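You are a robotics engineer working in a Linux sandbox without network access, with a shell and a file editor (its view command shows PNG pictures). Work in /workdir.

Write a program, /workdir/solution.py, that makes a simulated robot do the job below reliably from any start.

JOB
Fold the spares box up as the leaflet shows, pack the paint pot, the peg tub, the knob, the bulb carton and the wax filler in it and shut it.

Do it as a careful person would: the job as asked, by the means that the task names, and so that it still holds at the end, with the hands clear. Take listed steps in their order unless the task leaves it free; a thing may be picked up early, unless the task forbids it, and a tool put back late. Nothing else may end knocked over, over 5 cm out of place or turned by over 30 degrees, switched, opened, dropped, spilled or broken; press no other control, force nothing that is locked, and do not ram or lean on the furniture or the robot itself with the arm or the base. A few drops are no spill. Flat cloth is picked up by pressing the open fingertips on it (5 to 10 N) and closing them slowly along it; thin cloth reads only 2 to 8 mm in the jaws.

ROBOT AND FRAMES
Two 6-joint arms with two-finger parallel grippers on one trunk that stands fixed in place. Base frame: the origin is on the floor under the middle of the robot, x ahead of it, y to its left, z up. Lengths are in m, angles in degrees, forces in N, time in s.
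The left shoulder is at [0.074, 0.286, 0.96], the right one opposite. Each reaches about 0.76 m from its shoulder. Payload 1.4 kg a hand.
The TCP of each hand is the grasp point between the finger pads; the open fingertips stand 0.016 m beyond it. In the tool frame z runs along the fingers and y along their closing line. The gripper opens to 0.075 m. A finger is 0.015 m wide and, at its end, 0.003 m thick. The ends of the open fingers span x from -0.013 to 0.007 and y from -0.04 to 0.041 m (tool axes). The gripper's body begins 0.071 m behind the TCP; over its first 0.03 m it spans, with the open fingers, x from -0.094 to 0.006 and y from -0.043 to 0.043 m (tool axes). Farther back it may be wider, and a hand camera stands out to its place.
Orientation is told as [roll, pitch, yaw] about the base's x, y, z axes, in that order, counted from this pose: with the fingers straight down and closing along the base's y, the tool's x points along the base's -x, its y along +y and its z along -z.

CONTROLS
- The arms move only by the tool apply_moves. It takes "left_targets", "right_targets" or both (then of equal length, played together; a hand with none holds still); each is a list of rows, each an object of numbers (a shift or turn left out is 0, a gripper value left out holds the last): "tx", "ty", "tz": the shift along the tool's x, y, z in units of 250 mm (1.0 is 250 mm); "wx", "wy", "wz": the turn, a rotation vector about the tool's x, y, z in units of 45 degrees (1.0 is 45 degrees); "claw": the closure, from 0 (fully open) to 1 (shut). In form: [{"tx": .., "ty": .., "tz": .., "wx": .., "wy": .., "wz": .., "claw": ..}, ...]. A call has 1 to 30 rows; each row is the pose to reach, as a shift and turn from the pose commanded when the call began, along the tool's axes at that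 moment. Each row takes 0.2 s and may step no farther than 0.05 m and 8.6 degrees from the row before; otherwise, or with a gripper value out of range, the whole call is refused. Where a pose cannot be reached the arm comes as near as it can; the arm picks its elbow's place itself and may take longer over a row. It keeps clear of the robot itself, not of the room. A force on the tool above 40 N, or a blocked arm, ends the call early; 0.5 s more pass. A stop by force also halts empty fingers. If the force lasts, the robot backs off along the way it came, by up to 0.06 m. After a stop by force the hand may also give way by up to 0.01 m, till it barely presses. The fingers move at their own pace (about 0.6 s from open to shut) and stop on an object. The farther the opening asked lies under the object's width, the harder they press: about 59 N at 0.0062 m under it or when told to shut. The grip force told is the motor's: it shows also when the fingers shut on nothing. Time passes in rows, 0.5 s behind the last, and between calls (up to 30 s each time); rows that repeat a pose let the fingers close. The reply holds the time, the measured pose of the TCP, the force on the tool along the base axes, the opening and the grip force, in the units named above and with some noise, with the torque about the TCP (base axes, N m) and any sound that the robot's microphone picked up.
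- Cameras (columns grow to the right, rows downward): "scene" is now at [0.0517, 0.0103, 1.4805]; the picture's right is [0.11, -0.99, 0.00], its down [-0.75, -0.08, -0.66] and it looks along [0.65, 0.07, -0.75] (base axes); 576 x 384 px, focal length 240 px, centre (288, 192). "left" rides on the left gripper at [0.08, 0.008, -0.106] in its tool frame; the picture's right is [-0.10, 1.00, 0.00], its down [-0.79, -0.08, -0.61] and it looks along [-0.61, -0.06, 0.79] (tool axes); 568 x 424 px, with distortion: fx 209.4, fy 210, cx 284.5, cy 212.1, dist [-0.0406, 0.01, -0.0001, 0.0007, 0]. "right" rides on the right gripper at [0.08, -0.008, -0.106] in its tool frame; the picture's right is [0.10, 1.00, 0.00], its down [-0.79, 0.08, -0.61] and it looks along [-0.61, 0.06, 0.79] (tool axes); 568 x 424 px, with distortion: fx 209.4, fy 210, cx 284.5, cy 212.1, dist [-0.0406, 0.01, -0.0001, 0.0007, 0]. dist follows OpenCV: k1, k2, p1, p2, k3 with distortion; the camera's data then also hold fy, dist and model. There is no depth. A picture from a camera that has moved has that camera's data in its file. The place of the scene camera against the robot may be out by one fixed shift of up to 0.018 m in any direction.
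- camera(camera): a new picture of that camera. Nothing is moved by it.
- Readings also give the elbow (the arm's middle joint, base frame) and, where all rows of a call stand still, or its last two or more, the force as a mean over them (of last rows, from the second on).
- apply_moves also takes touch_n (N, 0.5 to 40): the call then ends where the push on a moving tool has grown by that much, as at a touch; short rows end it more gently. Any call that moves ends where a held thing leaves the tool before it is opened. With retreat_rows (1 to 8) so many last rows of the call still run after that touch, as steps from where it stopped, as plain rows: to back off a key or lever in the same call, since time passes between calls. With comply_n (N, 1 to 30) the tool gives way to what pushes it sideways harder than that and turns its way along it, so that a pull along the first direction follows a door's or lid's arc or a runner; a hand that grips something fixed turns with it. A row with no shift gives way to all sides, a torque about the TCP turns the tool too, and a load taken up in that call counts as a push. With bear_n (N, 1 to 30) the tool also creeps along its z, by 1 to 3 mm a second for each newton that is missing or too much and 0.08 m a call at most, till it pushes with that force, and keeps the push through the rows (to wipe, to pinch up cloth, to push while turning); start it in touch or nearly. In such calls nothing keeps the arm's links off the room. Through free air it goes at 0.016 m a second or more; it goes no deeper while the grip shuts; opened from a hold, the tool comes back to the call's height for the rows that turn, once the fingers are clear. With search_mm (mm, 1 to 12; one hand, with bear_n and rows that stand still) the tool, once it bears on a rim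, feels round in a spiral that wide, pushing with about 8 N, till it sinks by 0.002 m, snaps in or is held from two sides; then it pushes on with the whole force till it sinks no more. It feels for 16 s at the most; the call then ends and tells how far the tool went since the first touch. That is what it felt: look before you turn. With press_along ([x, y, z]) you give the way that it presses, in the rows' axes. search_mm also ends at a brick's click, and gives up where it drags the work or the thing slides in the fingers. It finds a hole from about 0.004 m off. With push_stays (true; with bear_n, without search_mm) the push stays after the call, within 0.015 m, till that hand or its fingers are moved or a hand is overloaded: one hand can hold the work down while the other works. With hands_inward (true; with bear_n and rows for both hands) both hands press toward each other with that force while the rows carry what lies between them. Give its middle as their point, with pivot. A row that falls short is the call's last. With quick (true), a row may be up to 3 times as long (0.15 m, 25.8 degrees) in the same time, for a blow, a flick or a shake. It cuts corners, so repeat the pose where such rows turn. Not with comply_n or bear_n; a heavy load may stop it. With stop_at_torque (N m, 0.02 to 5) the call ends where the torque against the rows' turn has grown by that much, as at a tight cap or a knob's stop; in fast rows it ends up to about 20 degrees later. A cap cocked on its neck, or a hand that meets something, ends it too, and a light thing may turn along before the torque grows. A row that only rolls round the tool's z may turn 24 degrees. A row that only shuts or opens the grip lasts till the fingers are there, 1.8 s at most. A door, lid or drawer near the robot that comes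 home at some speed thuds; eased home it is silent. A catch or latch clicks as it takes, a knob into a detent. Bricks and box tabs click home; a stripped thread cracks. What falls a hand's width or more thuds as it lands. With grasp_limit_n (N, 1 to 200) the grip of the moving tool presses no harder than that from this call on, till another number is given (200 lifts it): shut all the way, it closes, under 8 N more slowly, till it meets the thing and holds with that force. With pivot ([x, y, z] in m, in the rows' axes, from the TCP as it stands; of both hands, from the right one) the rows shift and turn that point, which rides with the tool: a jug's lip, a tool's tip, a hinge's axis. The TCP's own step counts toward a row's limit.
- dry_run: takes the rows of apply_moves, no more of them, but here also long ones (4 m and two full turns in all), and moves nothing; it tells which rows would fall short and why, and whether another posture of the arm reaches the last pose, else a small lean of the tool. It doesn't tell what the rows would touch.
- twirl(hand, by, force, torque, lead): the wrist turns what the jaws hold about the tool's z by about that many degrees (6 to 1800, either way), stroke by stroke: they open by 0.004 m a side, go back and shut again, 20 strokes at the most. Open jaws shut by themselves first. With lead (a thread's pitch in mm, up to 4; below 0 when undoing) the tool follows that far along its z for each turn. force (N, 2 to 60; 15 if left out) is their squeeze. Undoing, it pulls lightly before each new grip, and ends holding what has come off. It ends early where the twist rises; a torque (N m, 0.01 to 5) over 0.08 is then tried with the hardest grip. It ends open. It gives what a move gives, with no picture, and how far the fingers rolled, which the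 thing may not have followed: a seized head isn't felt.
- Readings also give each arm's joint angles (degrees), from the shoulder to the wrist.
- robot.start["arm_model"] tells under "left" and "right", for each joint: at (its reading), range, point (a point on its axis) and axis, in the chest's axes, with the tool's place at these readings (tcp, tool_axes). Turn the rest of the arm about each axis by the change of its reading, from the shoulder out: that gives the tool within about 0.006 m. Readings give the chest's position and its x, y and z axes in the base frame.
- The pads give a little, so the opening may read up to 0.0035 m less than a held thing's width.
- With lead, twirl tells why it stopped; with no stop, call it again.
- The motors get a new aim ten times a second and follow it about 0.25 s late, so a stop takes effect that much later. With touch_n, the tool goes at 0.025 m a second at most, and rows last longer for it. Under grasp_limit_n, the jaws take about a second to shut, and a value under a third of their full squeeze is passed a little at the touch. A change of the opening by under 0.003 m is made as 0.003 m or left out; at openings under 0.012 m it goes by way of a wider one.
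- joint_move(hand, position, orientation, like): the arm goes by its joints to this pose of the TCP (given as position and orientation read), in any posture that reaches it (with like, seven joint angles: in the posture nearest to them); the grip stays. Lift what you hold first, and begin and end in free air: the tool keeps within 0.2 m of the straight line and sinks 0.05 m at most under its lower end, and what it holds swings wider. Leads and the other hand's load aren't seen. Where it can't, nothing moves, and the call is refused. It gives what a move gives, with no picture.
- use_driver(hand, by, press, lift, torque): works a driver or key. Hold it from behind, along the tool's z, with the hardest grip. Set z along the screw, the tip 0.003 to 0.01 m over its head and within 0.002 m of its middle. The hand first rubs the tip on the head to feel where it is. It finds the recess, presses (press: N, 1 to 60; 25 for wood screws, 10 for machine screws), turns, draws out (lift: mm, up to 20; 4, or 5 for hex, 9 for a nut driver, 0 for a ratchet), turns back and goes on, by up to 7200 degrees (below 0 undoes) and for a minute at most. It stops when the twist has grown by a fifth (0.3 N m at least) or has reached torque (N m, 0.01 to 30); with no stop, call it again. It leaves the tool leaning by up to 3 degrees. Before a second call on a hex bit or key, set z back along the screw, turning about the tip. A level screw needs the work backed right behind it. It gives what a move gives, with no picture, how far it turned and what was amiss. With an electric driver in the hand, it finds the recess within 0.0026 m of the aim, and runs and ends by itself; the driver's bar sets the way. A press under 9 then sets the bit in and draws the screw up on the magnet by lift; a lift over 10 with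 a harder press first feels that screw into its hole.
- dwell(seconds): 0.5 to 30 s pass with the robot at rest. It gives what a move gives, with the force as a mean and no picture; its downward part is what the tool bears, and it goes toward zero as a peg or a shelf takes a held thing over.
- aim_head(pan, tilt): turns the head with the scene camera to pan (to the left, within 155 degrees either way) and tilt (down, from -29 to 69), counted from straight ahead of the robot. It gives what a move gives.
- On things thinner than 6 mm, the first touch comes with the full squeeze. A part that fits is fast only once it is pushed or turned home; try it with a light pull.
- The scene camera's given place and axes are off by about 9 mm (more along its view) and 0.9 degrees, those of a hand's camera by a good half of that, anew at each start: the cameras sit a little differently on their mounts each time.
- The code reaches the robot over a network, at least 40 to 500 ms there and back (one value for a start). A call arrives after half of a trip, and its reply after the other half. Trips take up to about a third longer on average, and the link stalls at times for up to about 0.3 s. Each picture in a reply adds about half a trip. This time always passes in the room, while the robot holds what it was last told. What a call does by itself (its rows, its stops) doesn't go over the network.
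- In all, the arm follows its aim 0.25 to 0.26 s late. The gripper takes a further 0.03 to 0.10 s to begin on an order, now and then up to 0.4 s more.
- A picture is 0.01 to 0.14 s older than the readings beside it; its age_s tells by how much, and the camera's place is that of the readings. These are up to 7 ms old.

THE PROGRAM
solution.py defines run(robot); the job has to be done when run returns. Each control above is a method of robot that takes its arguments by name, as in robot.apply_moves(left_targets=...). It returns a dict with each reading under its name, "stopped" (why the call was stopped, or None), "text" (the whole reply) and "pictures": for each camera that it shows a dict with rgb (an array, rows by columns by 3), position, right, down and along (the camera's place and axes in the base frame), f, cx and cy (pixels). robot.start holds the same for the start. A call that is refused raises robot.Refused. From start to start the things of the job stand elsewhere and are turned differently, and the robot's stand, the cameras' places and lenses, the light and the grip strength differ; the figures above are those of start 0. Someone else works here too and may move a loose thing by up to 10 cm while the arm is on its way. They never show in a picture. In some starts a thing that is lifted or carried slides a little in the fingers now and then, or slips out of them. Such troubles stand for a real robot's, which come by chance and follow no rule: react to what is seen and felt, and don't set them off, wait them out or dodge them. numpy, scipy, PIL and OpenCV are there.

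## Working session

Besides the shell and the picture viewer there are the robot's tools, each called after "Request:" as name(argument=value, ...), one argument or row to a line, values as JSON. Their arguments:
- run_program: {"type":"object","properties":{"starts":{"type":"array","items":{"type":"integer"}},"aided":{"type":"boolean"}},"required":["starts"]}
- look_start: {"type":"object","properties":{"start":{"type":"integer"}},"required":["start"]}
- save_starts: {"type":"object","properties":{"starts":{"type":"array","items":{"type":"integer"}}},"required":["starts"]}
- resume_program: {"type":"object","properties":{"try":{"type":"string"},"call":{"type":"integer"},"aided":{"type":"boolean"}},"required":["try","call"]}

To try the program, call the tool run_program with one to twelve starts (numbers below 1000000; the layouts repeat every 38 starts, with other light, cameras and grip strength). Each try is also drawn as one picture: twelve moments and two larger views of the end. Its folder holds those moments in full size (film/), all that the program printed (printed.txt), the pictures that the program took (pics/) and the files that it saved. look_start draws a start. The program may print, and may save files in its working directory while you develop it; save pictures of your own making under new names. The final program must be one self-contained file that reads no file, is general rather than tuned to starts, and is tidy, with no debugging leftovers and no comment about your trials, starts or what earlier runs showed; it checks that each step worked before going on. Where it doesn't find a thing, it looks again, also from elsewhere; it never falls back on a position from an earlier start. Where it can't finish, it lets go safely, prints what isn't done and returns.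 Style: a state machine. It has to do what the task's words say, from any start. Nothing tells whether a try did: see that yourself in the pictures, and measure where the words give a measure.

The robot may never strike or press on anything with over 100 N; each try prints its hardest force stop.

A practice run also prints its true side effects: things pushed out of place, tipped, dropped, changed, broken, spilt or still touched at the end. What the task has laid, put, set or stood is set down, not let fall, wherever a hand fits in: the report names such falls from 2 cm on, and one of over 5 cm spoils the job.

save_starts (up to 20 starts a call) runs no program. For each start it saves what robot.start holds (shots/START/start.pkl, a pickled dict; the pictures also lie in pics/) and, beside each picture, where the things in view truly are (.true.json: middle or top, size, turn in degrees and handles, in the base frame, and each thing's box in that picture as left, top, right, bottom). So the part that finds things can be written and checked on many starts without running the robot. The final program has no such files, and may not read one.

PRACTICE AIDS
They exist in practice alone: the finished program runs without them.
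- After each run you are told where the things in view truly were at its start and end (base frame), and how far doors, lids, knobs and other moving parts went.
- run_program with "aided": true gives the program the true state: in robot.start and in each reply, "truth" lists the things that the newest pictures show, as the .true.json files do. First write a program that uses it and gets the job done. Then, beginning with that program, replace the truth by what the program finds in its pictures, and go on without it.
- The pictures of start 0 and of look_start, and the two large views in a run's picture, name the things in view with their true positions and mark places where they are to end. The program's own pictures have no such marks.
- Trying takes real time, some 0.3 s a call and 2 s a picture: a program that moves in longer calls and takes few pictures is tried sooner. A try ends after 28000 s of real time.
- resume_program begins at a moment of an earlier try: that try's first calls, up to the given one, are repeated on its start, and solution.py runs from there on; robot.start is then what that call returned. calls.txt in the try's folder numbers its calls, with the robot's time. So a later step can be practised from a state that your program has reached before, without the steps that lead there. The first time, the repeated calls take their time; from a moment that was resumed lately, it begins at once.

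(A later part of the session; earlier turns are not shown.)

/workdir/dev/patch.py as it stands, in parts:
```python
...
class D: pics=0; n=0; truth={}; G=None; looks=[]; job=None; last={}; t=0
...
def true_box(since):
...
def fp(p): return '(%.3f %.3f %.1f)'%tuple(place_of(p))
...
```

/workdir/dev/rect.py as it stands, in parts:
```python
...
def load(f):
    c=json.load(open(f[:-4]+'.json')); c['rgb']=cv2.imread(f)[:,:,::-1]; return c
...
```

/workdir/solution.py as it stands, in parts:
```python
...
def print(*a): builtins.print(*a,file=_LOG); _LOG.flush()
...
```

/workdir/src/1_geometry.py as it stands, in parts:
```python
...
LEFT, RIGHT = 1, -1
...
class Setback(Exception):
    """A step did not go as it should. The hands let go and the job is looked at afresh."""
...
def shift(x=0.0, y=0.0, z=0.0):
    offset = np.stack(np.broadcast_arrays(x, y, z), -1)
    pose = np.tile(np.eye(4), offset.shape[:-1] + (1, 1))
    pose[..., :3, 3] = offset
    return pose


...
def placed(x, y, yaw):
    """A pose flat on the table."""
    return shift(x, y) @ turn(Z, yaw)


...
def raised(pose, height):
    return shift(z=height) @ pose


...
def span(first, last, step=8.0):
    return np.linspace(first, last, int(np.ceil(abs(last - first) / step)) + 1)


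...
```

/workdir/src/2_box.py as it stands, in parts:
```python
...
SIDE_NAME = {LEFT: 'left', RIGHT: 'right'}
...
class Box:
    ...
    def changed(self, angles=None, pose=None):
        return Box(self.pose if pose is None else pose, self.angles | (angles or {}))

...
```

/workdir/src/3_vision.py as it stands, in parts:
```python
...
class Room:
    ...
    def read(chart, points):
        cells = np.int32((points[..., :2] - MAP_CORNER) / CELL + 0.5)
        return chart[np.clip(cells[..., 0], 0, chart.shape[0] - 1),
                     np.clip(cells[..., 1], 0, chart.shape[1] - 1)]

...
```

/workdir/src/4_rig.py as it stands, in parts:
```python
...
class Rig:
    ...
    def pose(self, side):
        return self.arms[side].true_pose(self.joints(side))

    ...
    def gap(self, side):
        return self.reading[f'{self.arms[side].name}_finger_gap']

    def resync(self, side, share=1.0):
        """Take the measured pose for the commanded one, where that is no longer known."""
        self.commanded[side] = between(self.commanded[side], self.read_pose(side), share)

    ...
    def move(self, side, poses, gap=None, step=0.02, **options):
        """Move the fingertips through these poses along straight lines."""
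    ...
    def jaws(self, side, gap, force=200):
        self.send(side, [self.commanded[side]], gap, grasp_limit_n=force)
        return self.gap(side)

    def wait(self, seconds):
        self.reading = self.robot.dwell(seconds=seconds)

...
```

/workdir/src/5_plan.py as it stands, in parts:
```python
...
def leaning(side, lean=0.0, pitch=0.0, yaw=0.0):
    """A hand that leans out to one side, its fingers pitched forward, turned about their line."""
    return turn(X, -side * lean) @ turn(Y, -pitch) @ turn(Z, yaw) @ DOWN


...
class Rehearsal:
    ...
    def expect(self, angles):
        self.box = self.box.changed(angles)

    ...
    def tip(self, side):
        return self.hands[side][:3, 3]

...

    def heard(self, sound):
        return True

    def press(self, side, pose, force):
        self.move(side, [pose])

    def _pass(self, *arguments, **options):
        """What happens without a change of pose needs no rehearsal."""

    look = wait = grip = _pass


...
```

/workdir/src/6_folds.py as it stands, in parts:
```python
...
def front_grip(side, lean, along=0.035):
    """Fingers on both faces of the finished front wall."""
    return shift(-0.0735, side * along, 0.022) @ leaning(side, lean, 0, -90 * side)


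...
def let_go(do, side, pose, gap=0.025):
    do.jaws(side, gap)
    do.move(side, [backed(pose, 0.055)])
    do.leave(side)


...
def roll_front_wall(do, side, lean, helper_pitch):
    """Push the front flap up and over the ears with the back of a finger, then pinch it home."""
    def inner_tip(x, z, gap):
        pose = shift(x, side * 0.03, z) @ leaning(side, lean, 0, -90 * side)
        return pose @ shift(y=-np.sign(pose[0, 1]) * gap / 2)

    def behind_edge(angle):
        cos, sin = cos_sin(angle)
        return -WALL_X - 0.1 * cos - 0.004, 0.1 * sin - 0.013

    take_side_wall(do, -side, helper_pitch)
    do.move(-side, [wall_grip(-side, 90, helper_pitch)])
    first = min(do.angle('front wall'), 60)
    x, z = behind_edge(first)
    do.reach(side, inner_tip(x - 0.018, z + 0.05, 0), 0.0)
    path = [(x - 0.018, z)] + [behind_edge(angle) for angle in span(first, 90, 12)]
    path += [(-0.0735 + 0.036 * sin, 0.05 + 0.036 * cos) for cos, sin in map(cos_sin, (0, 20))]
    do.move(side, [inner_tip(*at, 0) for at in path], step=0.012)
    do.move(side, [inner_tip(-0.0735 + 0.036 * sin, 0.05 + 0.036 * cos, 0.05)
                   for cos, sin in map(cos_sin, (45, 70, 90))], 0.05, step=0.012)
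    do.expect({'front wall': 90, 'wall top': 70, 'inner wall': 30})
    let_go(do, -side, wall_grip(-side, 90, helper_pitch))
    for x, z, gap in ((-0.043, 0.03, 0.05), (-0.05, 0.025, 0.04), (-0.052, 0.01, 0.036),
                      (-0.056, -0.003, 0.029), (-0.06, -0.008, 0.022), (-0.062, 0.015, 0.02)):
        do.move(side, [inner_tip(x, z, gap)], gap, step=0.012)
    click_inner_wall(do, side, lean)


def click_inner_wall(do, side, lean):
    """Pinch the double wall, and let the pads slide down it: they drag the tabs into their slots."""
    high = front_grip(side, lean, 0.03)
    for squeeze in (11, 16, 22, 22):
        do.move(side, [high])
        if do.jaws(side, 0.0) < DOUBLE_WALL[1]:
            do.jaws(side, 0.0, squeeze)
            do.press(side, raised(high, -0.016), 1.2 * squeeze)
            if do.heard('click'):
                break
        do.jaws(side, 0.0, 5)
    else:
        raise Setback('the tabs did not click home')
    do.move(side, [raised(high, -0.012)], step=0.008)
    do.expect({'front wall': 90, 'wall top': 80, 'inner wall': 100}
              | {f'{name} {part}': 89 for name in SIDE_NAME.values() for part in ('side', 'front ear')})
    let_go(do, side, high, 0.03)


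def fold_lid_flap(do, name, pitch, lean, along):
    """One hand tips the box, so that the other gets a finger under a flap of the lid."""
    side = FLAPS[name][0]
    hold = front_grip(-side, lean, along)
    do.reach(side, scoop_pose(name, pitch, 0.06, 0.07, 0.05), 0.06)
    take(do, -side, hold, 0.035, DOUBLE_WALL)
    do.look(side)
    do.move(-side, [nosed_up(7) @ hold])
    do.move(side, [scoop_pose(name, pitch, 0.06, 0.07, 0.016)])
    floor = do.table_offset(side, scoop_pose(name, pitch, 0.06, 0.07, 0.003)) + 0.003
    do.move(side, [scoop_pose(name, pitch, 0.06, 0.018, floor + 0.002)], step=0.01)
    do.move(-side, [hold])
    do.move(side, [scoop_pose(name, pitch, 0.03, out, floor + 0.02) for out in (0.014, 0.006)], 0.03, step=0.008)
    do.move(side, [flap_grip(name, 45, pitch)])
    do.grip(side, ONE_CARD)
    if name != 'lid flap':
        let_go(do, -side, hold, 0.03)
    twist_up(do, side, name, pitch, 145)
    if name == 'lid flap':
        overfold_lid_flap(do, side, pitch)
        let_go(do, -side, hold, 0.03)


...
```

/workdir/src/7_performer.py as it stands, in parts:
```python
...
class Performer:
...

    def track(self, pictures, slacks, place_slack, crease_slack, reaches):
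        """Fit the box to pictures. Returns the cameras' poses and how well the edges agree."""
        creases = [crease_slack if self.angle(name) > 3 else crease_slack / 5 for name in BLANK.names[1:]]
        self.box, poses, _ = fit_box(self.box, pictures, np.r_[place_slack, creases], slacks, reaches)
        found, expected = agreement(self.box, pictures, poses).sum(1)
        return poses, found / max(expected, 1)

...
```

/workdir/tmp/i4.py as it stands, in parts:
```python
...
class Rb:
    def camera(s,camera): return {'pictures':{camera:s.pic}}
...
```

```bash
cd /workdir && sed -n '/^def experiment/,/^STATE/p' runs/064_start14/solution.py | cut -c1-220 | head -40; python3 - <<'E'
import json,glob
f=sorted(glob.glob('shots/14/pics/*scene*.true.json'))[0]
d=json.load(open(f))
for t in (d if isinstance(d,list) else d.get('things',d)):
    print(str(t)[:330])
E
```

```text
def experiment(job,do,rig):
    side=RIGHT; lean=10
    do.box=do.box.changed(pose=placed(.432,.075,.2))
    def tipp(x, z, y=.03): return shift(x, side * y, z) @ leaning(side, lean, 0, -90 * side)
    def say(t): snap('%s g%.1f F%s tip%s'%(t,rig.gap(side)*1e3,rig.reading['right_contact_force'],np.round(do.tip(side)*1e3)))
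    do.move(side,[tipp(-.075,.075)]); say('up')
    P=shift(-.072,-.0,.051)@leaning(side,0,10)
    do.move(side,[raised(P,.02)],0.); do.move(side,[raised(P,.005)],0.); say('above')
    for f in (3,6,10,15,20,26): do.press(side,P,f); say(f)
    do.move(side,[P,raised(P,.03)]); say('off')

STATE='eJzsvHdUVPfa9j/0KtJ7sSt2AUUE7gtsqFhR6SggjIAgSMcBpQ3GkmAUC0GNNUZjiFGjWFFiiZF4jA0JFlBRERRFikjxNzd5st7j+5z3PJz1vmvl98e+1pqTdXQyc93X9ZlvvnvP3pOuuCmiWdSltLxB65Ti4oPiQ/PWKYqjI0Py1sktzZtxSG6dnFveOsOlCVExKcMXLoqODR0elRAZH
{'name': 'spares box', 'centre': [0.395, 0.037, 0.741], 'size': [0.213, 0.153, 0.003], 'yaw': -74.0, 'tilt': 0, 'foot_top_z': [0.74, 0.743], 'box': [205, 231, 276, 303]}
{'name': 'paint pot', 'centre': [0.708, -0.201, 0.77], 'size': [0.036, 0.036, 0.036], 'yaw': -90.0, 'tilt': 0, 'foot_top_z': [0.752, 0.788], 'box': [271, 171, 280, 182]}
{'name': 'spares box inside', 'top': [0.396, 0.037, 0.743], 'size': [0.186, 0.116], 'yaw': -74.0}
{'name': 'peg tub', 'centre': [0.686, -0.285, 0.765], 'size': [0.042, 0.042, 0.027], 'yaw': -90.0, 'tilt': 0, 'foot_top_z': [0.752, 0.779], 'box': [291, 171, 300, 182]}
{'name': 'knob', 'centre': [0.621, -0.201, 0.766], 'size': [0.03, 0.03, 0.028], 'yaw': -90.0, 'tilt': 0, 'foot_top_z': [0.752, 0.78], 'box': [278, 187, 286, 196]}
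{'name': 'bulb carton', 'centre': [0.591, -0.283, 0.768], 'size': [0.052, 0.034, 0.032], 'yaw': -82.0, 'tilt': 0, 'foot_top_z': [0.752, 0.784], 'box': [296, 184, 311, 199]}
{'name': 'wax filler', 'centre': [0.518, -0.221, 0.762], 'size': [0.068, 0.022, 0.02], 'yaw': -95.0, 'tilt': 0, 'foot_top_z': [0.752, 0.772], 'box': [286, 205, 305, 215]}
{'name': 'spares box wall top', 'centre': [0.272, 0.002, 0.741], 'moves': 'turns', 'axis': [-0.28, 0.96, 0.0], 'pivot': [0.276, 0.003, 0.741], 'now': -0.0, 'shut_open': [90.0, 0.0], 'box': [226, 274, 284, 318]}
{'name': 'spares box front wall', 'centre': [0.298, 0.009, 0.741], 'moves': 'turns', 'axis': [-0.28, 0.96, 0.0], 'pivot': [0.321, 0.016, 0.741], 'now': -0.0, 'shut_open': [90.0, 0.0], 'box': [218, 263, 285, 317]}
{'name': 'spares box inner wall', 'centre': [0.247, -0.006, 0.741], 'handles': [[0.233, -0.01, 0.741]], 'moves': 'turns', 'axis': [-0.28, 0.96, 0.0], 'pivot': [0.269, 0.001, 0.741], 'now': 0.0, 'shut_open': [90.0, 0.0], 'box': [227, 276, 292, 332]}
{'name': 'spares box left front ear', 'centre': [0.26, 0.133, 0.741], 'handles': [[0.241, 0.118, 0.741]], 'moves': 'turns', 'axis': [-0.28, 0.96, 0.0], 'pivot': [0.288, 0.142, 0.741], 'now': -0.0, 'shut_open': [90.0, 0.0], 'box': [203, 303, 225, 328]}
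{'name': 'spares box right front ear', 'centre': [0.332, -0.116, 0.741], 'handles': [[0.309, -0.119, 0.741]], 'moves': 'turns', 'axis': [-0.28, 0.96, 0.0], 'pivot': [0.361, -0.109, 0.741], 'now': -0.0, 'shut_open': [90.0, 0.0], 'box': [277, 254, 294, 275]}
{'name': 'spares box left side', 'centre': [0.358, 0.162, 0.741], 'moves': 'turns', 'axis': [0.96, 0.28, 0.0], 'pivot': [0.365, 0.139, 0.741], 'now': 0.0, 'shut_open': [90.0, 0.0], 'box': [186, 264, 217, 311]}
{'name': 'spares box right side', 'centre': [0.431, -0.088, 0.741], 'moves': 'turns', 'axis': [-0.96, -0.28, 0.0], 'pivot': [0.424, -0.065, 0.741], 'now': 0.0, 'shut_open': [90.0, 0.0], 'box': [254, 225, 286, 262]}
{'name': 'spares box back wall', 'centre': [0.491, 0.065, 0.741], 'moves': 'turns', 'axis': [0.28, -0.96, 0.0], 'pivot': [0.468, 0.058, 0.741], 'now': -0.0, 'shut_open': [90.0, 0.0]}
{'name': 'spares box left back ear', 'centre': [0.454, 0.189, 0.741], 'handles': [[0.476, 0.186, 0.741]], 'moves': 'turns', 'axis': [0.28, -0.96, 0.0], 'pivot': [0.429, 0.183, 0.741], 'now': 0.0, 'shut_open': [90.0, 0.0], 'box': [182, 252, 198, 271]}
```

```bash
cd /workdir && cat > tmp/e.py <<'E'
def experiment(job,do,rig):
    side=RIGHT; lean=10
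    do.box=do.box.changed(pose=placed(.426,.072,.2))
    def say(t):
        n=D.n; rig.robot.camera(camera='scene'); P,A,tilt=true_box(n)
        print(t,'g%.1f f%.0f F%s tip%s'%(rig.gap(side)*1e3,rig.reading['right_grip_force'],np.int32(rig.reading['right_contact_force']),np.round((inv(P)@rig.pose(side))[:3,3]*1e3,1)),fp(P),tilt,[A.get(k) for k in ('front wall','wall top','inner wall')])
        do.box=do.box.changed(pose=P)
    say('start')
    do.jaws(side,.03); say('open')
    do.move(side,[raised(front_grip(side,lean,.03),.055)]); say('up')
    P=shift(-.0715,-.0,.052)@leaning(side,0,0)
    do.move(side,[raised(P,.02)],0.); do.move(side,[raised(P,.005)],0.); say('above')
    for f in (3,6,10,15,20,26): do.press(side,P,f); say(f)
    do.move(side,[P,raised(P,.03)]); say('off')
E
dev/build truth=1 setbacks=1 resume=065:431 exp=tmp/e.py
```

```text
/workdir/runs/065_start14/state_379.pkl fold
```

Request:
resume_program(
  try="065_start14",
  call=431,
  aided=true,
)

```text
start 14: the program ran to its end; ended at 567 s after 9 calls; force stops 0; side effects: spares front is still touched; spares inner is still touched; picture: runs/066_start14/film.png
truly, at the start (base frame, m): spares box middle [0.395, 0.037, 0.741], turned -74.0 degrees; paint pot middle [0.708, -0.201, 0.77], turned -90.0 degrees; spares box inside top [0.396, 0.037, 0.743], turned -74.0 degrees; peg tub middle [0.686, -0.285, 0.765], turned -90.0 degrees; knob middle [0.621, -0.201, 0.766], turned -90.0 degrees; bulb carton middle [0.591, -0.283, 0.768], turned -82.0 degrees; wax filler middle [0.518, -0.221, 0.762], turned -95.0 degrees; spares box wall top middle [0.272, 0.002, 0.741], turned to -0.0 degrees (shut 90.0, open 0.0); spares box front wall middle [0.298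, 0.009, 0.741], turned to -0.0 degrees (shut 90.0, open 0.0); spares box inner wall middle [0.247, -0.006, 0.741], turned to 0.0 degrees (shut 90.0, open 0.0); spares box left front ear middle [0.26, 0.133, 0.741], turned to -0.0 degrees (shut 90.0, open 0.0); spares box right front ear middle [0.332, -0.116, 0.741], turned to -0.0 degrees (shut 90.0, open 0.0); spares box left side middle [0.358, 0.162, 0.741], turned to 0.0 degrees (shut 90.0, open 0.0); spares box right side middle [0.431, -0.088, 0.741], turned to 0.0 degrees (shut 90.0, open 0.0); spares box back wall middle [0.491, 0.065, 0.741], turned to -0.0 degrees (shut 90.0, open 0.0); spares box left back ear middle [0.454, 0.189, 0.741], turned to 0.0 degrees (shut 90.0, open 0.0)
truly, at the end (base frame, m): spares box middle [0.359, 0.006, 0.781], turned -179.0 degrees; paint pot middle [0.708, -0.201, 0.77], turned -90.0 degrees; spares box inside top [0.36, 0.004, 0.782], turned -179.0 degrees; peg tub middle [0.686, -0.285, 0.765], turned -90.0 degrees; knob middle [0.62, -0.211, 0.766], turned -67.0 degrees; bulb carton middle [0.591, -0.283, 0.768], turned -82.0 degrees; wax filler middle [0.462, -0.253, 0.754], turned -91.0 degrees; spares box front wall middle [0.364, 0.083, 0.804], turned to 90.0 degrees (shut 90.0, open 0.0); spares box inner wall middle [0.365, 0.076, 0.806], turned to 107.3 degrees (shut 90.0, open 0.0); spares box wall top middle [0.371, 0.079, 0.828], turned to 73.0 degrees (shut 90.0, open 0.0); spares box right front ear middle [0.289, 0.077, 0.826], turned to 89.6 degrees (shut 90.0, open 0.0); spares box right side middle [0.262, 0.003, 0.833], turned to 88.5 degrees (shut 90.0, open 0.0); spares box left front ear middle [0.439, 0.081, 0.784], turned to 89.6 degrees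 (shut 90.0, open 0.0); spares box right back ear middle [0.29, -0.073, 0.825], turned to 81.2 degrees (shut 90.0, open 0.0); spares box left side middle [0.469, 0.008, 0.775], turned to 88.5 degrees (shut 90.0, open 0.0); spares box back wall middle [0.362, -0.094, 0.782], turned to 4.7 degrees (shut 90.0, open 0.0)
truly, parts that move: spares box wall top turns from 90 (shut) to 0 (open) degrees: -0 at the start, -0 to 98 on the way, 73 at the end; spares box front wall turns from 90 (shut) to 0 (open) degrees: -0 at the start, -0 to 90.6 on the way, 90 at the end; spares box inner wall turns from 90 (shut) to 0 (open) degrees: 0 at the start, 0 to 112 on the way, 107.3 at the end; spares box left front ear turns from 90 (shut) to 0 (open) degrees: -0 at the start, -0 to 90.9 on the way, 89.6 at the end; spares box right front ear turns from 90 (shut) to 0 (open) degrees: -0 at the start, -0 to 104.4 on the way, 89.6 at the end; spares box left side turns from 90 (shut) to 0 (open) degrees: 0 at the start, 0 to 90 on the way, 88.5 at the end; spares box right side turns from 90 (shut) to 0 (open) degrees: 0 at the start, 0 to 91.7 on the way, 88.5 at the end; spares box back wall turns from 90 (shut) to 0 (open) degrees: -0 at the start, -1.3 to 4.7 on the way, 4.7 at the end
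```

```bash
cd /workdir && dev/lg 066
```

```text
--- runs/066_start14
start g8.6 f34 F[0 0 0] tip[-74.3 -29.6  14.7] (0.428 0.073 0.4) 1 [90.1, 68.0, 112.0]
open g29.7 f2 F[0 0 0] tip[-64.8 -29.2  16.1] (0.420 0.073 0.1) 2 [87.5, 66.6, 86.1]
up g30.0 f2 F[ 2  1 -1] tip[-64.5 -26.1  68.2] (0.408 0.069 0.7) 10 [87.5, 66.5, 85.7]
above g8.4 f57 F[0 0 1] tip[-72.4 -28.2  57.3] (0.368 -0.002 -88.3) 16 [90.0, 73.0, 107.3]
Traceback (most recent call last):
  File "solution.py", line 1834, in run
    if 'experiment' in globals(): save_state(job,S['state']); return experiment(job,job.do,r)
                                                                     ~~~~~~~~~~^^^^^^^^^^^^^^
  File "solution.py", line 1852, in experiment
    for f in (3,6,10,15,20,26): do.press(side,P,f); say(f)
                                ~~~~~~~~^^^^^^^^^^
  File "solution.py", line 1790, in g
    try: return f(self,side,*a,**k)
                ~^^^^^^^^^^^^^^^^^^
  File "solution.py", line 1524, in press
    self.rig.move(side, [self.rig.arms[side].pushing(self.box.pose @ pose, -force * Z)], step=0.005)
    ~~~~~~~~~~~~~^^^^^^^^^^^^^^^^^^^^^^^^^^^^^^^^^^^^^^^^^^^^^^^^^^^^^^^^^^^^^^^^^^^^^^^^^^^^^^^^^^^
  File "solution.py", line 824, in move
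    raise Setback(f'the {arm.name} hand cannot reach')
<run_path>.Setback: the right hand cannot reach

END #440 t=567 cpu=0
```

```bash
cd /workdir && cat > tmp/e.py <<'E'
def experiment(job,do,rig):
    side=RIGHT; lean=10
    do.box=do.box.changed(pose=placed(.428,.073,.4))
    def say(t):
        n=D.n; rig.robot.camera(camera='scene'); P,A,tilt=true_box(n)
        print(t,'g%.1f f%.0f F%s tip%s'%(rig.gap(side)*1e3,rig.reading['right_grip_force'],np.int32(rig.reading['right_contact_force']),np.round((inv(P)@rig.pose(side))[:3,3]*1e3,1)),fp(P),tilt,[A.get(k) for k in ('front wall','wall top','inner wall')])
    say('start'); rig.wait(1); say('w')
    do.jaws(side,0.,8); say('8N'); rig.wait(1); say('w')
    P=front_grip(side,lean,.03); P[2,3]=.008
    for f in (0,4,8,12,16,20):
        do.press(side,P,f); say(f)
        if do.heard('click'): break
E
dev/build truth=1 setbacks=1 resume=065:431 exp=tmp/e.py
```

```text
/workdir/runs/065_start14/state_379.pkl fold
```

Request:
resume_program(
  try="065_start14",
  call=431,
  aided=true,
)

```text
start 14: the program ran to its end; ended at 574 s after 20 calls; force stops 0; side effects: spares is still touched; spares front is still touched; spares inner is still touched; picture: runs/067_start14/film.png
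truly, at the start (base frame, m): spares box middle [0.395, 0.037, 0.741], turned -74.0 degrees; paint pot middle [0.708, -0.201, 0.77], turned -90.0 degrees; spares box inside top [0.396, 0.037, 0.743], turned -74.0 degrees; peg tub middle [0.686, -0.285, 0.765], turned -90.0 degrees; knob middle [0.621, -0.201, 0.766], turned -90.0 degrees; bulb carton middle [0.591, -0.283, 0.768], turned -82.0 degrees; wax filler middle [0.518, -0.221, 0.762], turned -95.0 degrees; spares box wall top middle [0.272, 0.002, 0.741], turned to -0.0 degrees (shut 90.0, open 0.0); spares box front wall middle [0.298, 0.009, 0.741], turned to -0.0 degrees (shut 90.0, open 0.0); spares box inner wall middle [0.247, -0.006, 0.741], turned to 0.0 degrees (shut 90.0, open 0.0); spares box left front ear middle [0.26, 0.133, 0.741], turned to -0.0 degrees (shut 90.0, open 0.0); spares box right front ear middle [0.332, -0.116, 0.741], turned to -0.0 degrees (shut 90.0, open 0.0); spares box left side middle [0.358, 0.162, 0.741], turned to 0.0 degrees (shut 90.0, open 0.0); spares box right side middle [0.431, -0.088, 0.741], turned to 0.0 degrees (shut 90.0, open 0.0); spares box back wall middle [0.491, 0.065, 0.741], turned to -0.0 degrees (shut 90.0, open 0.0); spares box left back ear middle [0.454, 0.189, 0.741], turned to 0.0 degrees (shut 90.0, open 0.0)
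truly, at the end (base frame, m): spares box middle [0.421, 0.079, 0.742], turned -90.0 degrees; paint pot middle [0.708, -0.201, 0.77], turned -90.0 degrees; spares box inside top [0.422, 0.079, 0.743], turned -90.0 degrees; peg tub middle [0.686, -0.285, 0.765], turned -90.0 degrees; knob middle [0.621, -0.201, 0.766], turned -90.0 degrees; bulb carton middle [0.591, -0.283, 0.768], turned -82.0 degrees; spares box front wall middle [0.344, 0.079, 0.765], turned to 90.0 degrees (shut 90.0, open 0.0); spares box inner wall middle [0.35, 0.079, 0.768], turned to 110.7 degrees (shut 90.0, open 0.0); spares box wall top middle [0.347, 0.079, 0.79], turned to 69.4 degrees (shut 90.0, open 0.0); spares box right front ear middle [0.347, 0.001, 0.766], turned to 89.6 degrees (shut 90.0, open 0.0); spares box right side middle [0.42, -0.029, 0.765], turned to 88.3 degrees (shut 90.0, open 0.0); spares box left side middle [0.421, 0.186, 0.765], turned to 88.3 degrees (shut 90.0, open 0.0); spares box right back ear middle [0.497, -0.003, 0.766], turned to 81.3 degrees (shut 90.0, open 0.0); spares box back wall middle [0.521, 0.078, 0.742], turned to -0.0 degrees (shut 90.0, open 0.0); spares box left back ear middle [0.498, 0.159, 0.766], turned to 81.1 degrees (shut 90.0, open 0.0); spares box lid middle [0.616, 0.078, 0.742], turned to 0.0 degrees (shut 90.0, open 0.0)
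truly, parts that move: spares box wall top turns from 90 (shut) to 0 (open) degrees: -0 at the start, -0 to 69.4 on the way, 69.4 at the end; spares box front wall turns from 90 (shut) to 0 (open) degrees: -0 at the start, -0 to 90.1 on the way, 90 at the end; spares box inner wall turns from 90 (shut) to 0 (open) degrees: 0 at the start, 0 to 112 on the way, 110.7 at the end; spares box left front ear turns from 90 (shut) to 0 (open) degrees: -0 at the start, -0 to -0 on the way, -0 at the end; spares box right front ear turns from 90 (shut) to 0 (open) degrees: -0 at the start, -0 to 89.7 on the way, 89.6 at the end; spares box left side turns from 90 (shut) to 0 (open) degrees: 0 at the start, 0 to 88.3 on the way, 88.3 at the end; spares box right side turns from 90 (shut) to 0 (open) degrees: 0 at the start, 0 to 88.3 on the way, 88.3 at the end; spares box back wall turns from 90 (shut) to 0 (open) degrees: -0 at the start, -1.3 to -0 on the way, -0 at the end
```

```bash
cd /workdir && dev/lg 067
```

```text
--- runs/067_start14
start g8.6 f34 F[0 0 0] tip[-74.3 -29.6  14.7] (0.428 0.073 0.4) 1 [90.1, 68.0, 112.0]
w g8.6 f34 F[ 0  0 -1] tip[-74.3 -29.8  14.7] (0.428 0.073 0.2) 1 [90.1, 68.0, 112.0]
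8N g8.6 f34 F[ 0  0 -1] tip[-74.3 -29.8  14.8] (0.428 0.073 0.2) 1 [90.1, 68.0, 112.0]
w g8.6 f34 F[ 0 -1  0] tip[-74.3 -29.7  14.8] (0.428 0.073 0.2) 1 [90.1, 68.0, 112.0]
0 g8.6 f34 F[ 0  0 -1] tip[-74.8 -29.4   7.6] (0.428 0.073 0.2) 1 [90.1, 68.0, 112.0]
4 g8.6 f34 F[0 2 3] tip[-74.5 -29.7   4. ] (0.428 0.072 0.4) 0 [90.1, 68.1, 111.9]
8 g8.6 f34 F[-1  0  8] tip[-76.7 -28.9   2.6] (0.428 0.072 0.4) 0 [90.1, 68.2, 111.8]
12 g8.6 f34 F[ 0  0 11] tip[-76.2 -30.2   1.6] (0.428 0.072 0.4) 0 [90.1, 68.8, 111.3]
16 g8.6 f34 F[ 0  0 14] tip[-77.4 -30.2   1.2] (0.428 0.072 0.4) 0 [90.0, 69.2, 110.9]
20 g8.6 f34 F[ 0  0 19] tip[-77.7 -30.9   0.4] (0.428 0.072 0.4) 0 [90.0, 69.4, 110.7]
END #451 t=574 cpu=1
```

```bash
cd /workdir && cat > tmp/e.py <<'E'
def experiment(job,do,rig):
    side=RIGHT; lean=10
    def say(t):
        n=D.n; rig.robot.camera(camera='scene'); P,A,tilt=true_box(n)
        print(t,'g%.1f f%.0f F%s tip%s'%(rig.gap(side)*1e3,rig.reading['right_grip_force'],np.int32(rig.reading['right_contact_force']),np.round((inv(P)@rig.pose(side))[:3,3]*1e3,1)),fp(P),tilt,[A.get(k) for k in ('front wall','wall top','inner wall')])
        return P
    do.box=do.box.changed(pose=say('start'))
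    P=front_grip(side,lean,.03); P[2,3]=.012
    for sq in (8,14,20):
        do.jaws(side,.028); do.move(side,[P]); say('at')
        do.jaws(side,0.,sq); say('%dN'%sq)
        for f in (0,.5,1,1.5,2):
            do.press(side,raised(P,-.008),f*sq); say(f*sq)
            if do.heard('click'): return
        do.move(side,[raised(P,-.008)]); say('unload')
E
dev/build truth=1 setbacks=1 resume=065:411 exp=tmp/e.py
```

```text
/workdir/runs/065_start14/state_379.pkl fold
```

Request:
resume_program(
  try="065_start14",
  call=411,
  aided=true,
)

```text
start 14: the program ran to its end; ended at 589 s after 50 calls; force stops 0; side effects: spares front is still touched; spares inner is still touched; picture: runs/068_start14/film.png
truly, at the start (base frame, m): spares box middle [0.395, 0.037, 0.741], turned -74.0 degrees; paint pot middle [0.708, -0.201, 0.77], turned -90.0 degrees; spares box inside top [0.396, 0.037, 0.743], turned -74.0 degrees; peg tub middle [0.686, -0.285, 0.765], turned -90.0 degrees; knob middle [0.621, -0.201, 0.766], turned -90.0 degrees; bulb carton middle [0.591, -0.283, 0.768], turned -82.0 degrees; wax filler middle [0.518, -0.221, 0.762], turned -95.0 degrees; spares box wall top middle [0.272, 0.002, 0.741], turned to -0.0 degrees (shut 90.0, open 0.0); spares box front wall middle [0.298, 0.009, 0.741], turned to -0.0 degrees (shut 90.0, open 0.0); spares box inner wall middle [0.247, -0.006, 0.741], turned to 0.0 degrees (shut 90.0, open 0.0); spares box left front ear middle [0.26, 0.133, 0.741], turned to -0.0 degrees (shut 90.0, open 0.0); spares box right front ear middle [0.332, -0.116, 0.741], turned to -0.0 degrees (shut 90.0, open 0.0); spares box left side middle [0.358, 0.162, 0.741], turned to 0.0 degrees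 (shut 90.0, open 0.0); spares box right side middle [0.431, -0.088, 0.741], turned to 0.0 degrees (shut 90.0, open 0.0); spares box back wall middle [0.491, 0.065, 0.741], turned to -0.0 degrees (shut 90.0, open 0.0); spares box left back ear middle [0.454, 0.189, 0.741], turned to 0.0 degrees (shut 90.0, open 0.0)
truly, at the end (base frame, m): spares box middle [0.426, 0.085, 0.742], turned -91.0 degrees; paint pot middle [0.708, -0.201, 0.77], turned -90.0 degrees; spares box inside top [0.428, 0.085, 0.743], turned -91.0 degrees; peg tub middle [0.686, -0.285, 0.765], turned -90.0 degrees; knob middle [0.621, -0.201, 0.766], turned -90.0 degrees; bulb carton middle [0.591, -0.283, 0.768], turned -82.0 degrees; wax filler middle [0.518, -0.221, 0.762], turned -95.0 degrees; spares box inner wall middle [0.363, 0.086, 0.767], turned to 77.6 degrees (shut 90.0, open 0.0); spares box front wall middle [0.349, 0.087, 0.765], turned to 88.6 degrees (shut 90.0, open 0.0); spares box wall top middle [0.352, 0.086, 0.789], turned to 86.1 degrees (shut 90.0, open 0.0); spares box right front ear middle [0.351, 0.009, 0.766], turned to 89.5 degrees (shut 90.0, open 0.0); spares box right side middle [0.424, -0.022, 0.765], turned to 89.0 degrees (shut 90.0, open 0.0); spares box left front ear middle [0.355, 0.164, 0.766], turned to 89.5 degrees (shut 90.0, open 0.0); spares box left side middle [0.429, 0.192, 0.765], turned to 89.0 degrees (shut 90.0, open 0.0); spares box right back ear middle [0.502, 0.002, 0.765], turned to 81.4 degrees (shut 90.0, open 0.0); spares box back wall middle [0.527, 0.083, 0.741], turned to 0.0 degrees (shut 90.0, open 0.0)
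truly, parts that move: spares box wall top turns from 90 (shut) to 0 (open) degrees: -0 at the start, -0 to 98 on the way, 86.1 at the end; spares box front wall turns from 90 (shut) to 0 (open) degrees: -0 at the start, -0 to 90.6 on the way, 88.6 at the end; spares box inner wall turns from 90 (shut) to 0 (open) degrees: 0 at the start, 0 to 77.6 on the way, 77.6 at the end; spares box left front ear turns from 90 (shut) to 0 (open) degrees: -0 at the start, -0 to 90.9 on the way, 89.5 at the end; spares box right front ear turns from 90 (shut) to 0 (open) degrees: -0 at the start, -0 to 104.4 on the way, 89.5 at the end; spares box left side turns from 90 (shut) to 0 (open) degrees: 0 at the start, 0 to 90 on the way, 89 at the end; spares box right side turns from 90 (shut) to 0 (open) degrees: 0 at the start, 0 to 91.7 on the way, 89 at the end; spares box back wall turns from 90 (shut) to 0 (open) degrees: -0 at the start, -0.2 to 0.4 on the way, 0 at the end
```

```bash
cd /workdir && dev/lg 068
```

```text
--- runs/068_start14
start g21.1 f9 F[0 0 3] tip[-68.5 -27.5  20.2] (0.431 0.078 -0.1) 0 [90.3, 97.4, 58.8]
at g27.5 f2 F[-1 -2  3] tip[-67.8 -26.4  18.8] (0.432 0.078 -0.4) 0 [88.4, 96.4, 52.7]
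8N g20.8 f12 F[-1  0  2] tip[-71.  -25.9  18.1] (0.434 0.078 -0.4) 0 [88.7, 96.3, 62.6]
0 g20.8 f11 F[-1 -1  7] tip[-71.1 -25.7  17.3] (0.434 0.078 -0.4) 0 [88.7, 96.3, 62.6]
4.0 g20.8 f11 F[-3 -4  9] tip[-70.7 -26.8  16.5] (0.434 0.078 -0.4) 0 [88.7, 96.2, 62.7]
8 g20.8 f10 F[-1  0 13] tip[-71.3 -26.7  15.7] (0.434 0.078 -0.4) 0 [88.7, 96.2, 62.7]
12.0 g20.8 f10 F[-2 -3 17] tip[-71.8 -27.3  14.7] (0.434 0.078 -0.4) 0 [88.7, 96.2, 62.7]
16 g20.8 f11 F[ 0 -1 20] tip[-72.9 -26.2  13.3] (0.434 0.078 -0.4) 0 [88.7, 96.2, 62.7]
unload g20.8 f10 F[0 0 6] tip[-69.8 -26.5  16.6] (0.434 0.078 -0.4) 0 [88.7, 96.2, 62.8]
at g28.1 f1 F[0 1 1] tip[-67.  -26.1  16.3] (0.432 0.078 -0.7) 0 [88.4, 94.6, 56.0]
14N g21.3 f15 F[2 1 2] tip[-70.5 -26.1  15.8] (0.434 0.079 -0.6) 0 [88.7, 95.1, 64.3]
0 g21.3 f15 F[-1  0  4] tip[-70.5 -26.1  15.2] (0.434 0.079 -0.6) 0 [88.7, 94.9, 64.6]
7.0 g21.1 f15 F[ 0 -1 12] tip[-71.1 -26.6  13.5] (0.434 0.079 -0.6) 0 [88.7, 94.6, 65.0]
14 g21.1 f14 F[ 0  1 17] tip[-71.1 -27.2  12.4] (0.434 0.079 -0.6) 0 [88.7, 94.4, 65.3]
21.0 g20.8 f14 F[-1  0 22] tip[-72.8 -28.6  10.1] (0.434 0.079 -0.6) 0 [88.7, 94.2, 65.6]
28 g21.3 f15 F[ 0  1 27] tip[-75.4 -31.2   3. ] (0.434 0.079 -0.6) 0 [88.7, 94.0, 66.0]
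unload g21.3 f15 F[1 2 4] tip[-69.  -26.8  14. ] (0.434 0.079 -0.6) 0 [88.7, 93.4, 66.7]
at g28.4 f1 F[1 0 1] tip[-65.9 -26.5  13.8] (0.432 0.079 -0.7) 0 [88.4, 92.4, 59.8]
20N g21.1 f16 F[-2 -3  0] tip[-70.7 -25.6  13.5] (0.433 0.078 -0.6) 0 [88.7, 90.6, 70.7]
0 g20.8 f16 F[-2 -1  5] tip[-69.5 -26.4  12.7] (0.433 0.078 -0.6) 0 [88.7, 90.3, 71.3]
10.0 g20.5 f16 F[-2 -1 13] tip[-70.8 -27.1  10.6] (0.433 0.078 -0.6) 0 [88.6, 89.6, 72.3]
20 g20.3 f16 F[-1  0 22] tip[-72.3 -27.2   8.7] (0.433 0.078 -0.6) 0 [88.6, 88.9, 73.4]
30.0 g20.3 f17 F[ 0  1 28] tip[-76.3 -31.4   0. ] (0.433 0.078 -0.6) 0 [88.6, 88.4, 74.2]
  #461 apply_moves stopped in row 5 (right hand): the arm was blocked; the commanded pose is now the measured one stops so far: 1
Traceback (most recent call last):
  File "solution.py", line 1834, in run
    if 'experiment' in globals(): save_state(job,S['state']); return experiment(job,job.do,r)
                                                                     ~~~~~~~~~~^^^^^^^^^^^^^^
  File "solution.py", line 1852, in experiment
    do.press(side,raised(P,-.008),f*sq); say(f*sq)
    ~~~~~~~~^^^^^^^^^^^^^^^^^^^^^^^^^^^
  File "solution.py", line 1790, in g
    try: return f(self,side,*a,**k)
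                ~^^^^^^^^^^^^^^^^^^
  File "solution.py", line 1524, in press
    self.rig.move(side, [self.rig.arms[side].pushing(self.box.pose @ pose, -force * Z)], step=0.005)
    ~~~~~~~~~~~~~^^^^^^^^^^^^^^^^^^^^^^^^^^^^^^^^^^^^^^^^^^^^^^^^^^^^^^^^^^^^^^^^^^^^^^^^^^^^^^^^^^^
  File "solution.py", line 827, in move
    raise Setback(f'the {arm.name} hand was stopped: {stopped}')
<run_path>.Setback: the right hand was stopped: stopped in row 5 (right hand): the arm was blocked; the commanded pose is now the measured one

END #461 t=589 cpu=1
```

```bash
cd /workdir && cat > tmp/e.py <<'E'
def experiment(job,do,rig):
    side=RIGHT; lean=10
    def say(t):
        n=D.n; rig.robot.camera(camera='scene'); P,A,tilt=true_box(n)
        print(t,'g%.1f f%.0f F%s tip%s'%(rig.gap(side)*1e3,rig.reading['right_grip_force'],np.int32(rig.reading['right_contact_force']),np.round((inv(P)@rig.pose(side))[:3,3]*1e3,1)),tilt,[A.get(k) for k in ('front wall','wall top','inner wall')])
        return P
    do.box=do.box.changed(pose=say('start'))
    P=front_grip(side,lean,.03); P[2,3]=.024
    do.move(side,[P]); say('at')
    for k in range(8):
        g=do.jaws(side,0.); say('full')
        if g<.0098 and rig.reading['right_grip_force']>48: break
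        do.jaws(side,g+.004); say('eased')
    for sq in (9,15,22):
        do.jaws(side,0.,sq); say('%dN'%sq)
        P[2,3]=do.tip(side)[2]; z=P[2,3]
        for f in np.arange(sq*.6,sq*2.5,2.5):
            if f>34: break
            do.press(side,P,f); say(f)
            if do.heard('click'): return
            if z-do.tip(side)[2]>.003: break
            z=do.tip(side)[2]
        P[2,3]=do.tip(side)[2]+.002
        do.move(side,[P]); say('unload'); do.jaws(side,0.); say('full')
E
dev/build truth=1 setbacks=1 resume=065:411 exp=tmp/e.py
```

```text
/workdir/runs/065_start14/state_379.pkl fold
```

Request:
resume_program(
  try="065_start14",
  call=411,
  aided=true,
)

```text
start 14: the program ran to its end; ended at 587 s after 68 calls; force stops 0; side effects: spares front is still touched; spares inner is still touched; picture: runs/069_start14/film.png
truly, at the start (base frame, m): spares box middle [0.395, 0.037, 0.741], turned -74.0 degrees; paint pot middle [0.708, -0.201, 0.77], turned -90.0 degrees; spares box inside top [0.396, 0.037, 0.743], turned -74.0 degrees; peg tub middle [0.686, -0.285, 0.765], turned -90.0 degrees; knob middle [0.621, -0.201, 0.766], turned -90.0 degrees; bulb carton middle [0.591, -0.283, 0.768], turned -82.0 degrees; wax filler middle [0.518, -0.221, 0.762], turned -95.0 degrees; spares box wall top middle [0.272, 0.002, 0.741], turned to -0.0 degrees (shut 90.0, open 0.0); spares box front wall middle [0.298, 0.009, 0.741], turned to -0.0 degrees (shut 90.0, open 0.0); spares box inner wall middle [0.247, -0.006, 0.741], turned to 0.0 degrees (shut 90.0, open 0.0); spares box left front ear middle [0.26, 0.133, 0.741], turned to -0.0 degrees (shut 90.0, open 0.0); spares box right front ear middle [0.332, -0.116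, 0.741], turned to -0.0 degrees (shut 90.0, open 0.0); spares box left side middle [0.358, 0.162, 0.741], turned to 0.0 degrees (shut 90.0, open 0.0); spares box right side middle [0.431, -0.088, 0.741], turned to 0.0 degrees (shut 90.0, open 0.0); spares box back wall middle [0.491, 0.065, 0.741], turned to -0.0 degrees (shut 90.0, open 0.0); spares box left back ear middle [0.454, 0.189, 0.741], turned to 0.0 degrees (shut 90.0, open 0.0)
truly, at the end (base frame, m): spares box middle [0.429, 0.088, 0.742], turned -91.0 degrees; paint pot middle [0.708, -0.201, 0.77], turned -90.0 degrees; spares box inside top [0.43, 0.088, 0.743], turned -91.0 degrees; peg tub middle [0.686, -0.285, 0.765], turned -90.0 degrees; knob middle [0.621, -0.201, 0.766], turned -90.0 degrees; bulb carton middle [0.591, -0.283, 0.768], turned -82.0 degrees; spares box inner wall middle [0.358, 0.089, 0.767], turned to 100.2 degrees (shut 90.0, open 0.0); spares box front wall middle [0.352, 0.089, 0.765], turned to 89.6 degrees (shut 90.0, open 0.0); spares box wall top middle [0.355, 0.089, 0.789], turned to 80.2 degrees (shut 90.0, open 0.0); spares box right front ear middle [0.354, 0.011, 0.766], turned to 89.6 degrees (shut 90.0, open 0.0); spares box right side middle [0.427, -0.019, 0.765], turned to 88.7 degrees (shut 90.0, open 0.0); spares box right back ear middle [0.505, 0.006, 0.766], turned to 81.1 degrees (shut 90.0, open 0.0); spares box left side middle [0.43, 0.195, 0.765], turned to 88.7 degrees (shut 90.0, open 0.0); spares box back wall middle [0.529, 0.087, 0.742], turned to -0.1 degrees (shut 90.0, open 0.0); spares box left back ear middle [0.507, 0.168, 0.766], turned to 81.0 degrees (shut 90.0, open 0.0); spares box lid middle [0.624, 0.085, 0.741], turned to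 0.1 degrees (shut 90.0, open 0.0)
truly, parts that move: spares box wall top turns from 90 (shut) to 0 (open) degrees: -0 at the start, -0 to 97.4 on the way, 80.2 at the end; spares box front wall turns from 90 (shut) to 0 (open) degrees: -0 at the start, -0 to 90.4 on the way, 89.6 at the end; spares box inner wall turns from 90 (shut) to 0 (open) degrees: 0 at the start, 0 to 109.1 on the way, 100.2 at the end; spares box left front ear turns from 90 (shut) to 0 (open) degrees: -0 at the start, -0 to -0 on the way, -0 at the end; spares box right front ear turns from 90 (shut) to 0 (open) degrees: -0 at the start, -0 to 89.9 on the way, 89.6 at the end; spares box left side turns from 90 (shut) to 0 (open) degrees: 0 at the start, 0 to 90 on the way, 88.7 at the end; spares box right side turns from 90 (shut) to 0 (open) degrees: 0 at the start, 0 to 90.2 on the way, 88.7 at the end; spares box back wall turns from 90 (shut) to 0 (open) degrees: -0 at the start, -0.6 to 2.3 on the way, -0.1 at the end
```

```bash
cd /workdir && dev/lg 069
```

```text
--- runs/069_start14
start g21.1 f9 F[0 0 3] tip[-68.5 -27.5  20.2] 0 [90.3, 97.4, 58.8]
at g20.8 f8 F[-2  0  0] tip[-69.8 -26.9  21.5] 0 [90.2, 97.3, 59.1]
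full g15.9 f49 F[1 2 2] tip[-72.1 -26.4  27.4] 2 [88.6, 83.7, 81.4]
eased g20.5 f3 F[1 1 1] tip[-70.5 -27.1  26.1] 0 [88.2, 86.1, 69.5]
full g13.8 f48 F[0 0 2] tip[-72.9 -27.4  27.8] 1 [88.7, 80.4, 86.5]
eased g18.6 f4 F[0 0 0] tip[-71.8 -27.2  27.9] 0 [88.2, 82.1, 75.2]
full g13.2 f56 F[0 0 3] tip[-73.5 -27.1  28.8] 0 [88.7, 79.0, 88.7]
eased g17.8 f5 F[1 0 2] tip[-72.4 -27.5  28.3] 0 [88.2, 80.2, 78.2]
full g13.0 f56 F[0 0 3] tip[-73.4 -28.   28.3] 0 [89.0, 78.2, 89.6]
eased g17.5 f4 F[0 0 0] tip[-72.4 -28.   28.3] 0 [88.2, 80.0, 79.3]
full g12.4 f53 F[ 0 -1  2] tip[-73.9 -28.4  29.9] 1 [88.9, 75.9, 93.8]
eased g17.0 f4 F[0 0 2] tip[-72.7 -29.3  29. ] 0 [88.3, 77.6, 83.2]
full g11.9 f47 F[0 0 2] tip[-74.2 -29.1  29.1] 0 [89.0, 75.0, 95.4]
eased g16.5 f3 F[0 1 2] tip[-72.7 -29.6  28.1] 0 [88.3, 75.5, 86.4]
full g11.6 f56 F[-1  0  2] tip[-73.9 -29.7  28.7] 0 [89.1, 73.2, 98.7]
eased g16.2 f5 F[0 0 1] tip[-72.4 -30.3  27.3] 0 [88.4, 73.3, 90.1]
full g8.9 f57 F[2 3 1] tip[-76.2 -29.2  27.7] 0 [89.8, 69.6, 108.7]
9N g9.5 f12 F[-2 -2  0] tip[-74.9 -30.8  27. ] 0 [89.9, 69.5, 109.0]
5.3999999999999995 g9.5 f12 F[0 0 5] tip[-75.9 -30.7  26. ] 0 [89.9, 69.5, 109.0]
7.8999999999999995 g9.5 f12 F[0 0 8] tip[-76.1 -30.6  25.7] 0 [89.9, 69.5, 109.0]
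10.399999999999999 g9.5 f12 F[-1 -1  9] tip[-76.1 -32.4  25.1] 0 [89.9, 69.5, 109.0]
12.899999999999999 g9.5 f11 F[ 0  0 12] tip[-77.1 -30.9  24.6] 0 [89.9, 69.5, 109.0]
15.399999999999999 g9.5 f12 F[ 0  0 15] tip[-77.4 -31.1  23.7] 0 [89.9, 69.5, 109.0]
17.9 g9.5 f12 F[ 0  0 15] tip[-78.3 -31.9  22.2] 0 [89.9, 69.5, 109.0]
20.4 g9.7 f10 F[ 2  1 12] tip[-78.2 -33.6  11.6] 0 [89.9, 69.5, 109.1]
unload g9.2 f6 F[-1 -1  0] tip[-75.1 -31.5  14.3] 0 [89.9, 71.0, 109.1]
full g8.4 f57 F[0 0 1] tip[-75.5 -31.2  14.4] 0 [89.9, 71.2, 109.0]
15N g8.9 f17 F[1 1 2] tip[-75.2 -31.1  14.6] 0 [89.9, 71.2, 108.9]
9.0 g8.9 f18 F[-1 -2  8] tip[-77.4 -31.9  12.3] 0 [89.9, 71.5, 108.6]
11.5 g8.9 f17 F[ 0  0 10] tip[-76.4 -32.5  12.3] 0 [89.9, 71.9, 108.2]
14.0 g8.9 f18 F[ 0  0 13] tip[-77.2 -32.4  11.5] 0 [89.9, 72.6, 107.6]
16.5 g8.9 f18 F[ 0  0 17] tip[-77.2 -32.5  10.8] 0 [89.8, 73.6, 106.6]
19.0 g9.2 f18 F[-1  0 17] tip[-78.8 -33.2   9.6] 0 [89.6, 78.6, 101.8]
  #478 apply_moves  heard: click, click
21.5 g9.2 f18 F[-2  0 21] tip[-78.  -33.9   8.8] 0 [89.6, 80.2, 100.2]
END #479 t=587 cpu=1
```

```bash
cd /workdir && python3 - <<'E'
import re
p='src/6_folds.py'; s=open(p).read()
a=s.index('def click_inner_wall'); b=s.index('def fold_lid_flap')
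s=s[:a]+'''def click_inner_wall(do, side, lean):
    """Pinch the double wall, and let the pads creep down it: they drag the tabs into their slots."""
    low = raised(front_grip(side, lean, 0.03), -0.007)
    do.jaws(side, 0.0)
    for squeeze in (15, 12, 20, 20):
        do.jaws(side, 0.028)
        do.sink(side, low)
        if do.pinch(side, 0.0088):
            do.jaws(side, 0.0, squeeze)
            for force in span(squeeze, 1.65 * squeeze, 3.5):
                do.press(side, low, force)
                if do.heard('click') or do.tip(side)[2] < 0.005:
                    break
            do.move(side, [low], step=0.008)
        if do.heard('click'):
            break
    else:
        raise Setback('the tabs did not click home')
    do.expect({'front wall': 90, 'wall top': 80, 'inner wall': 100}
              | {f'{name} {part}': 89 for name in SIDE_NAME.values() for part in ('side', 'front ear')})
    let_go(do, side, low, 0.03)


'''+s[b:]
s=s.replace("(-0.06, -0.008, 0.022), (-0.062, 0.015, 0.02)):","(-0.06, -0.008, 0.022), (-0.062, 0.017, 0.02)):")
open(p,'w').write(s)
p='src/7_performer.py'; s=open(p).read()
s=s.replace('''    def track(self''','''    def sink(self, side, pose):
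        """Lower the hand against friction, no harder than it takes to get to the pose."""
        for force in range(0, 12, 2):
            self.press(side, pose, force)
            if self.tip(side)[2] < pose[2, 3] + 0.001:
                break
        self.move(side, [pose])

    def pinch(self, side, gap):
        """Squeeze and ease off, over and over, till the jaws come this close. Tells if they did."""
        for _ in range(12):
            if self.jaws(side, 0.0) < gap and self.rig.grip_force(side) > 42:
                return True
            self.jaws(side, self.rig.gap(side) + 0.004)
        return False

    def track(self''')
open(p,'w').write(s)
p='src/4_rig.py'; s=open(p).read()
s=s.replace('''    def resync(self''','''    def grip_force(self, side):
        return self.reading[f'{self.arms[side].name}_grip_force']

    def resync(self''')
open(p,'w').write(s)
p='src/5_plan.py'; s=open(p).read()
s=s.replace('''    def heard(self, sound):
        return True

    def press(self, side, pose, force):
        self.move(side, [pose])
''','''    def heard(self, sound):
        return True

    def pinch(self, side, gap):
        return True

    def press(self, side, pose, force=None):
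        self.move(side, [pose])
''').replace("    look = wait = grip = _pass","    look = wait = grip = _pass\n    sink = press")
open(p,'w').write(s)
E
dev/build truth=1 snap=1 setbacks=1 resume=062:378
```

```text
/workdir/runs/062_start14/state_378.pkl fold
```

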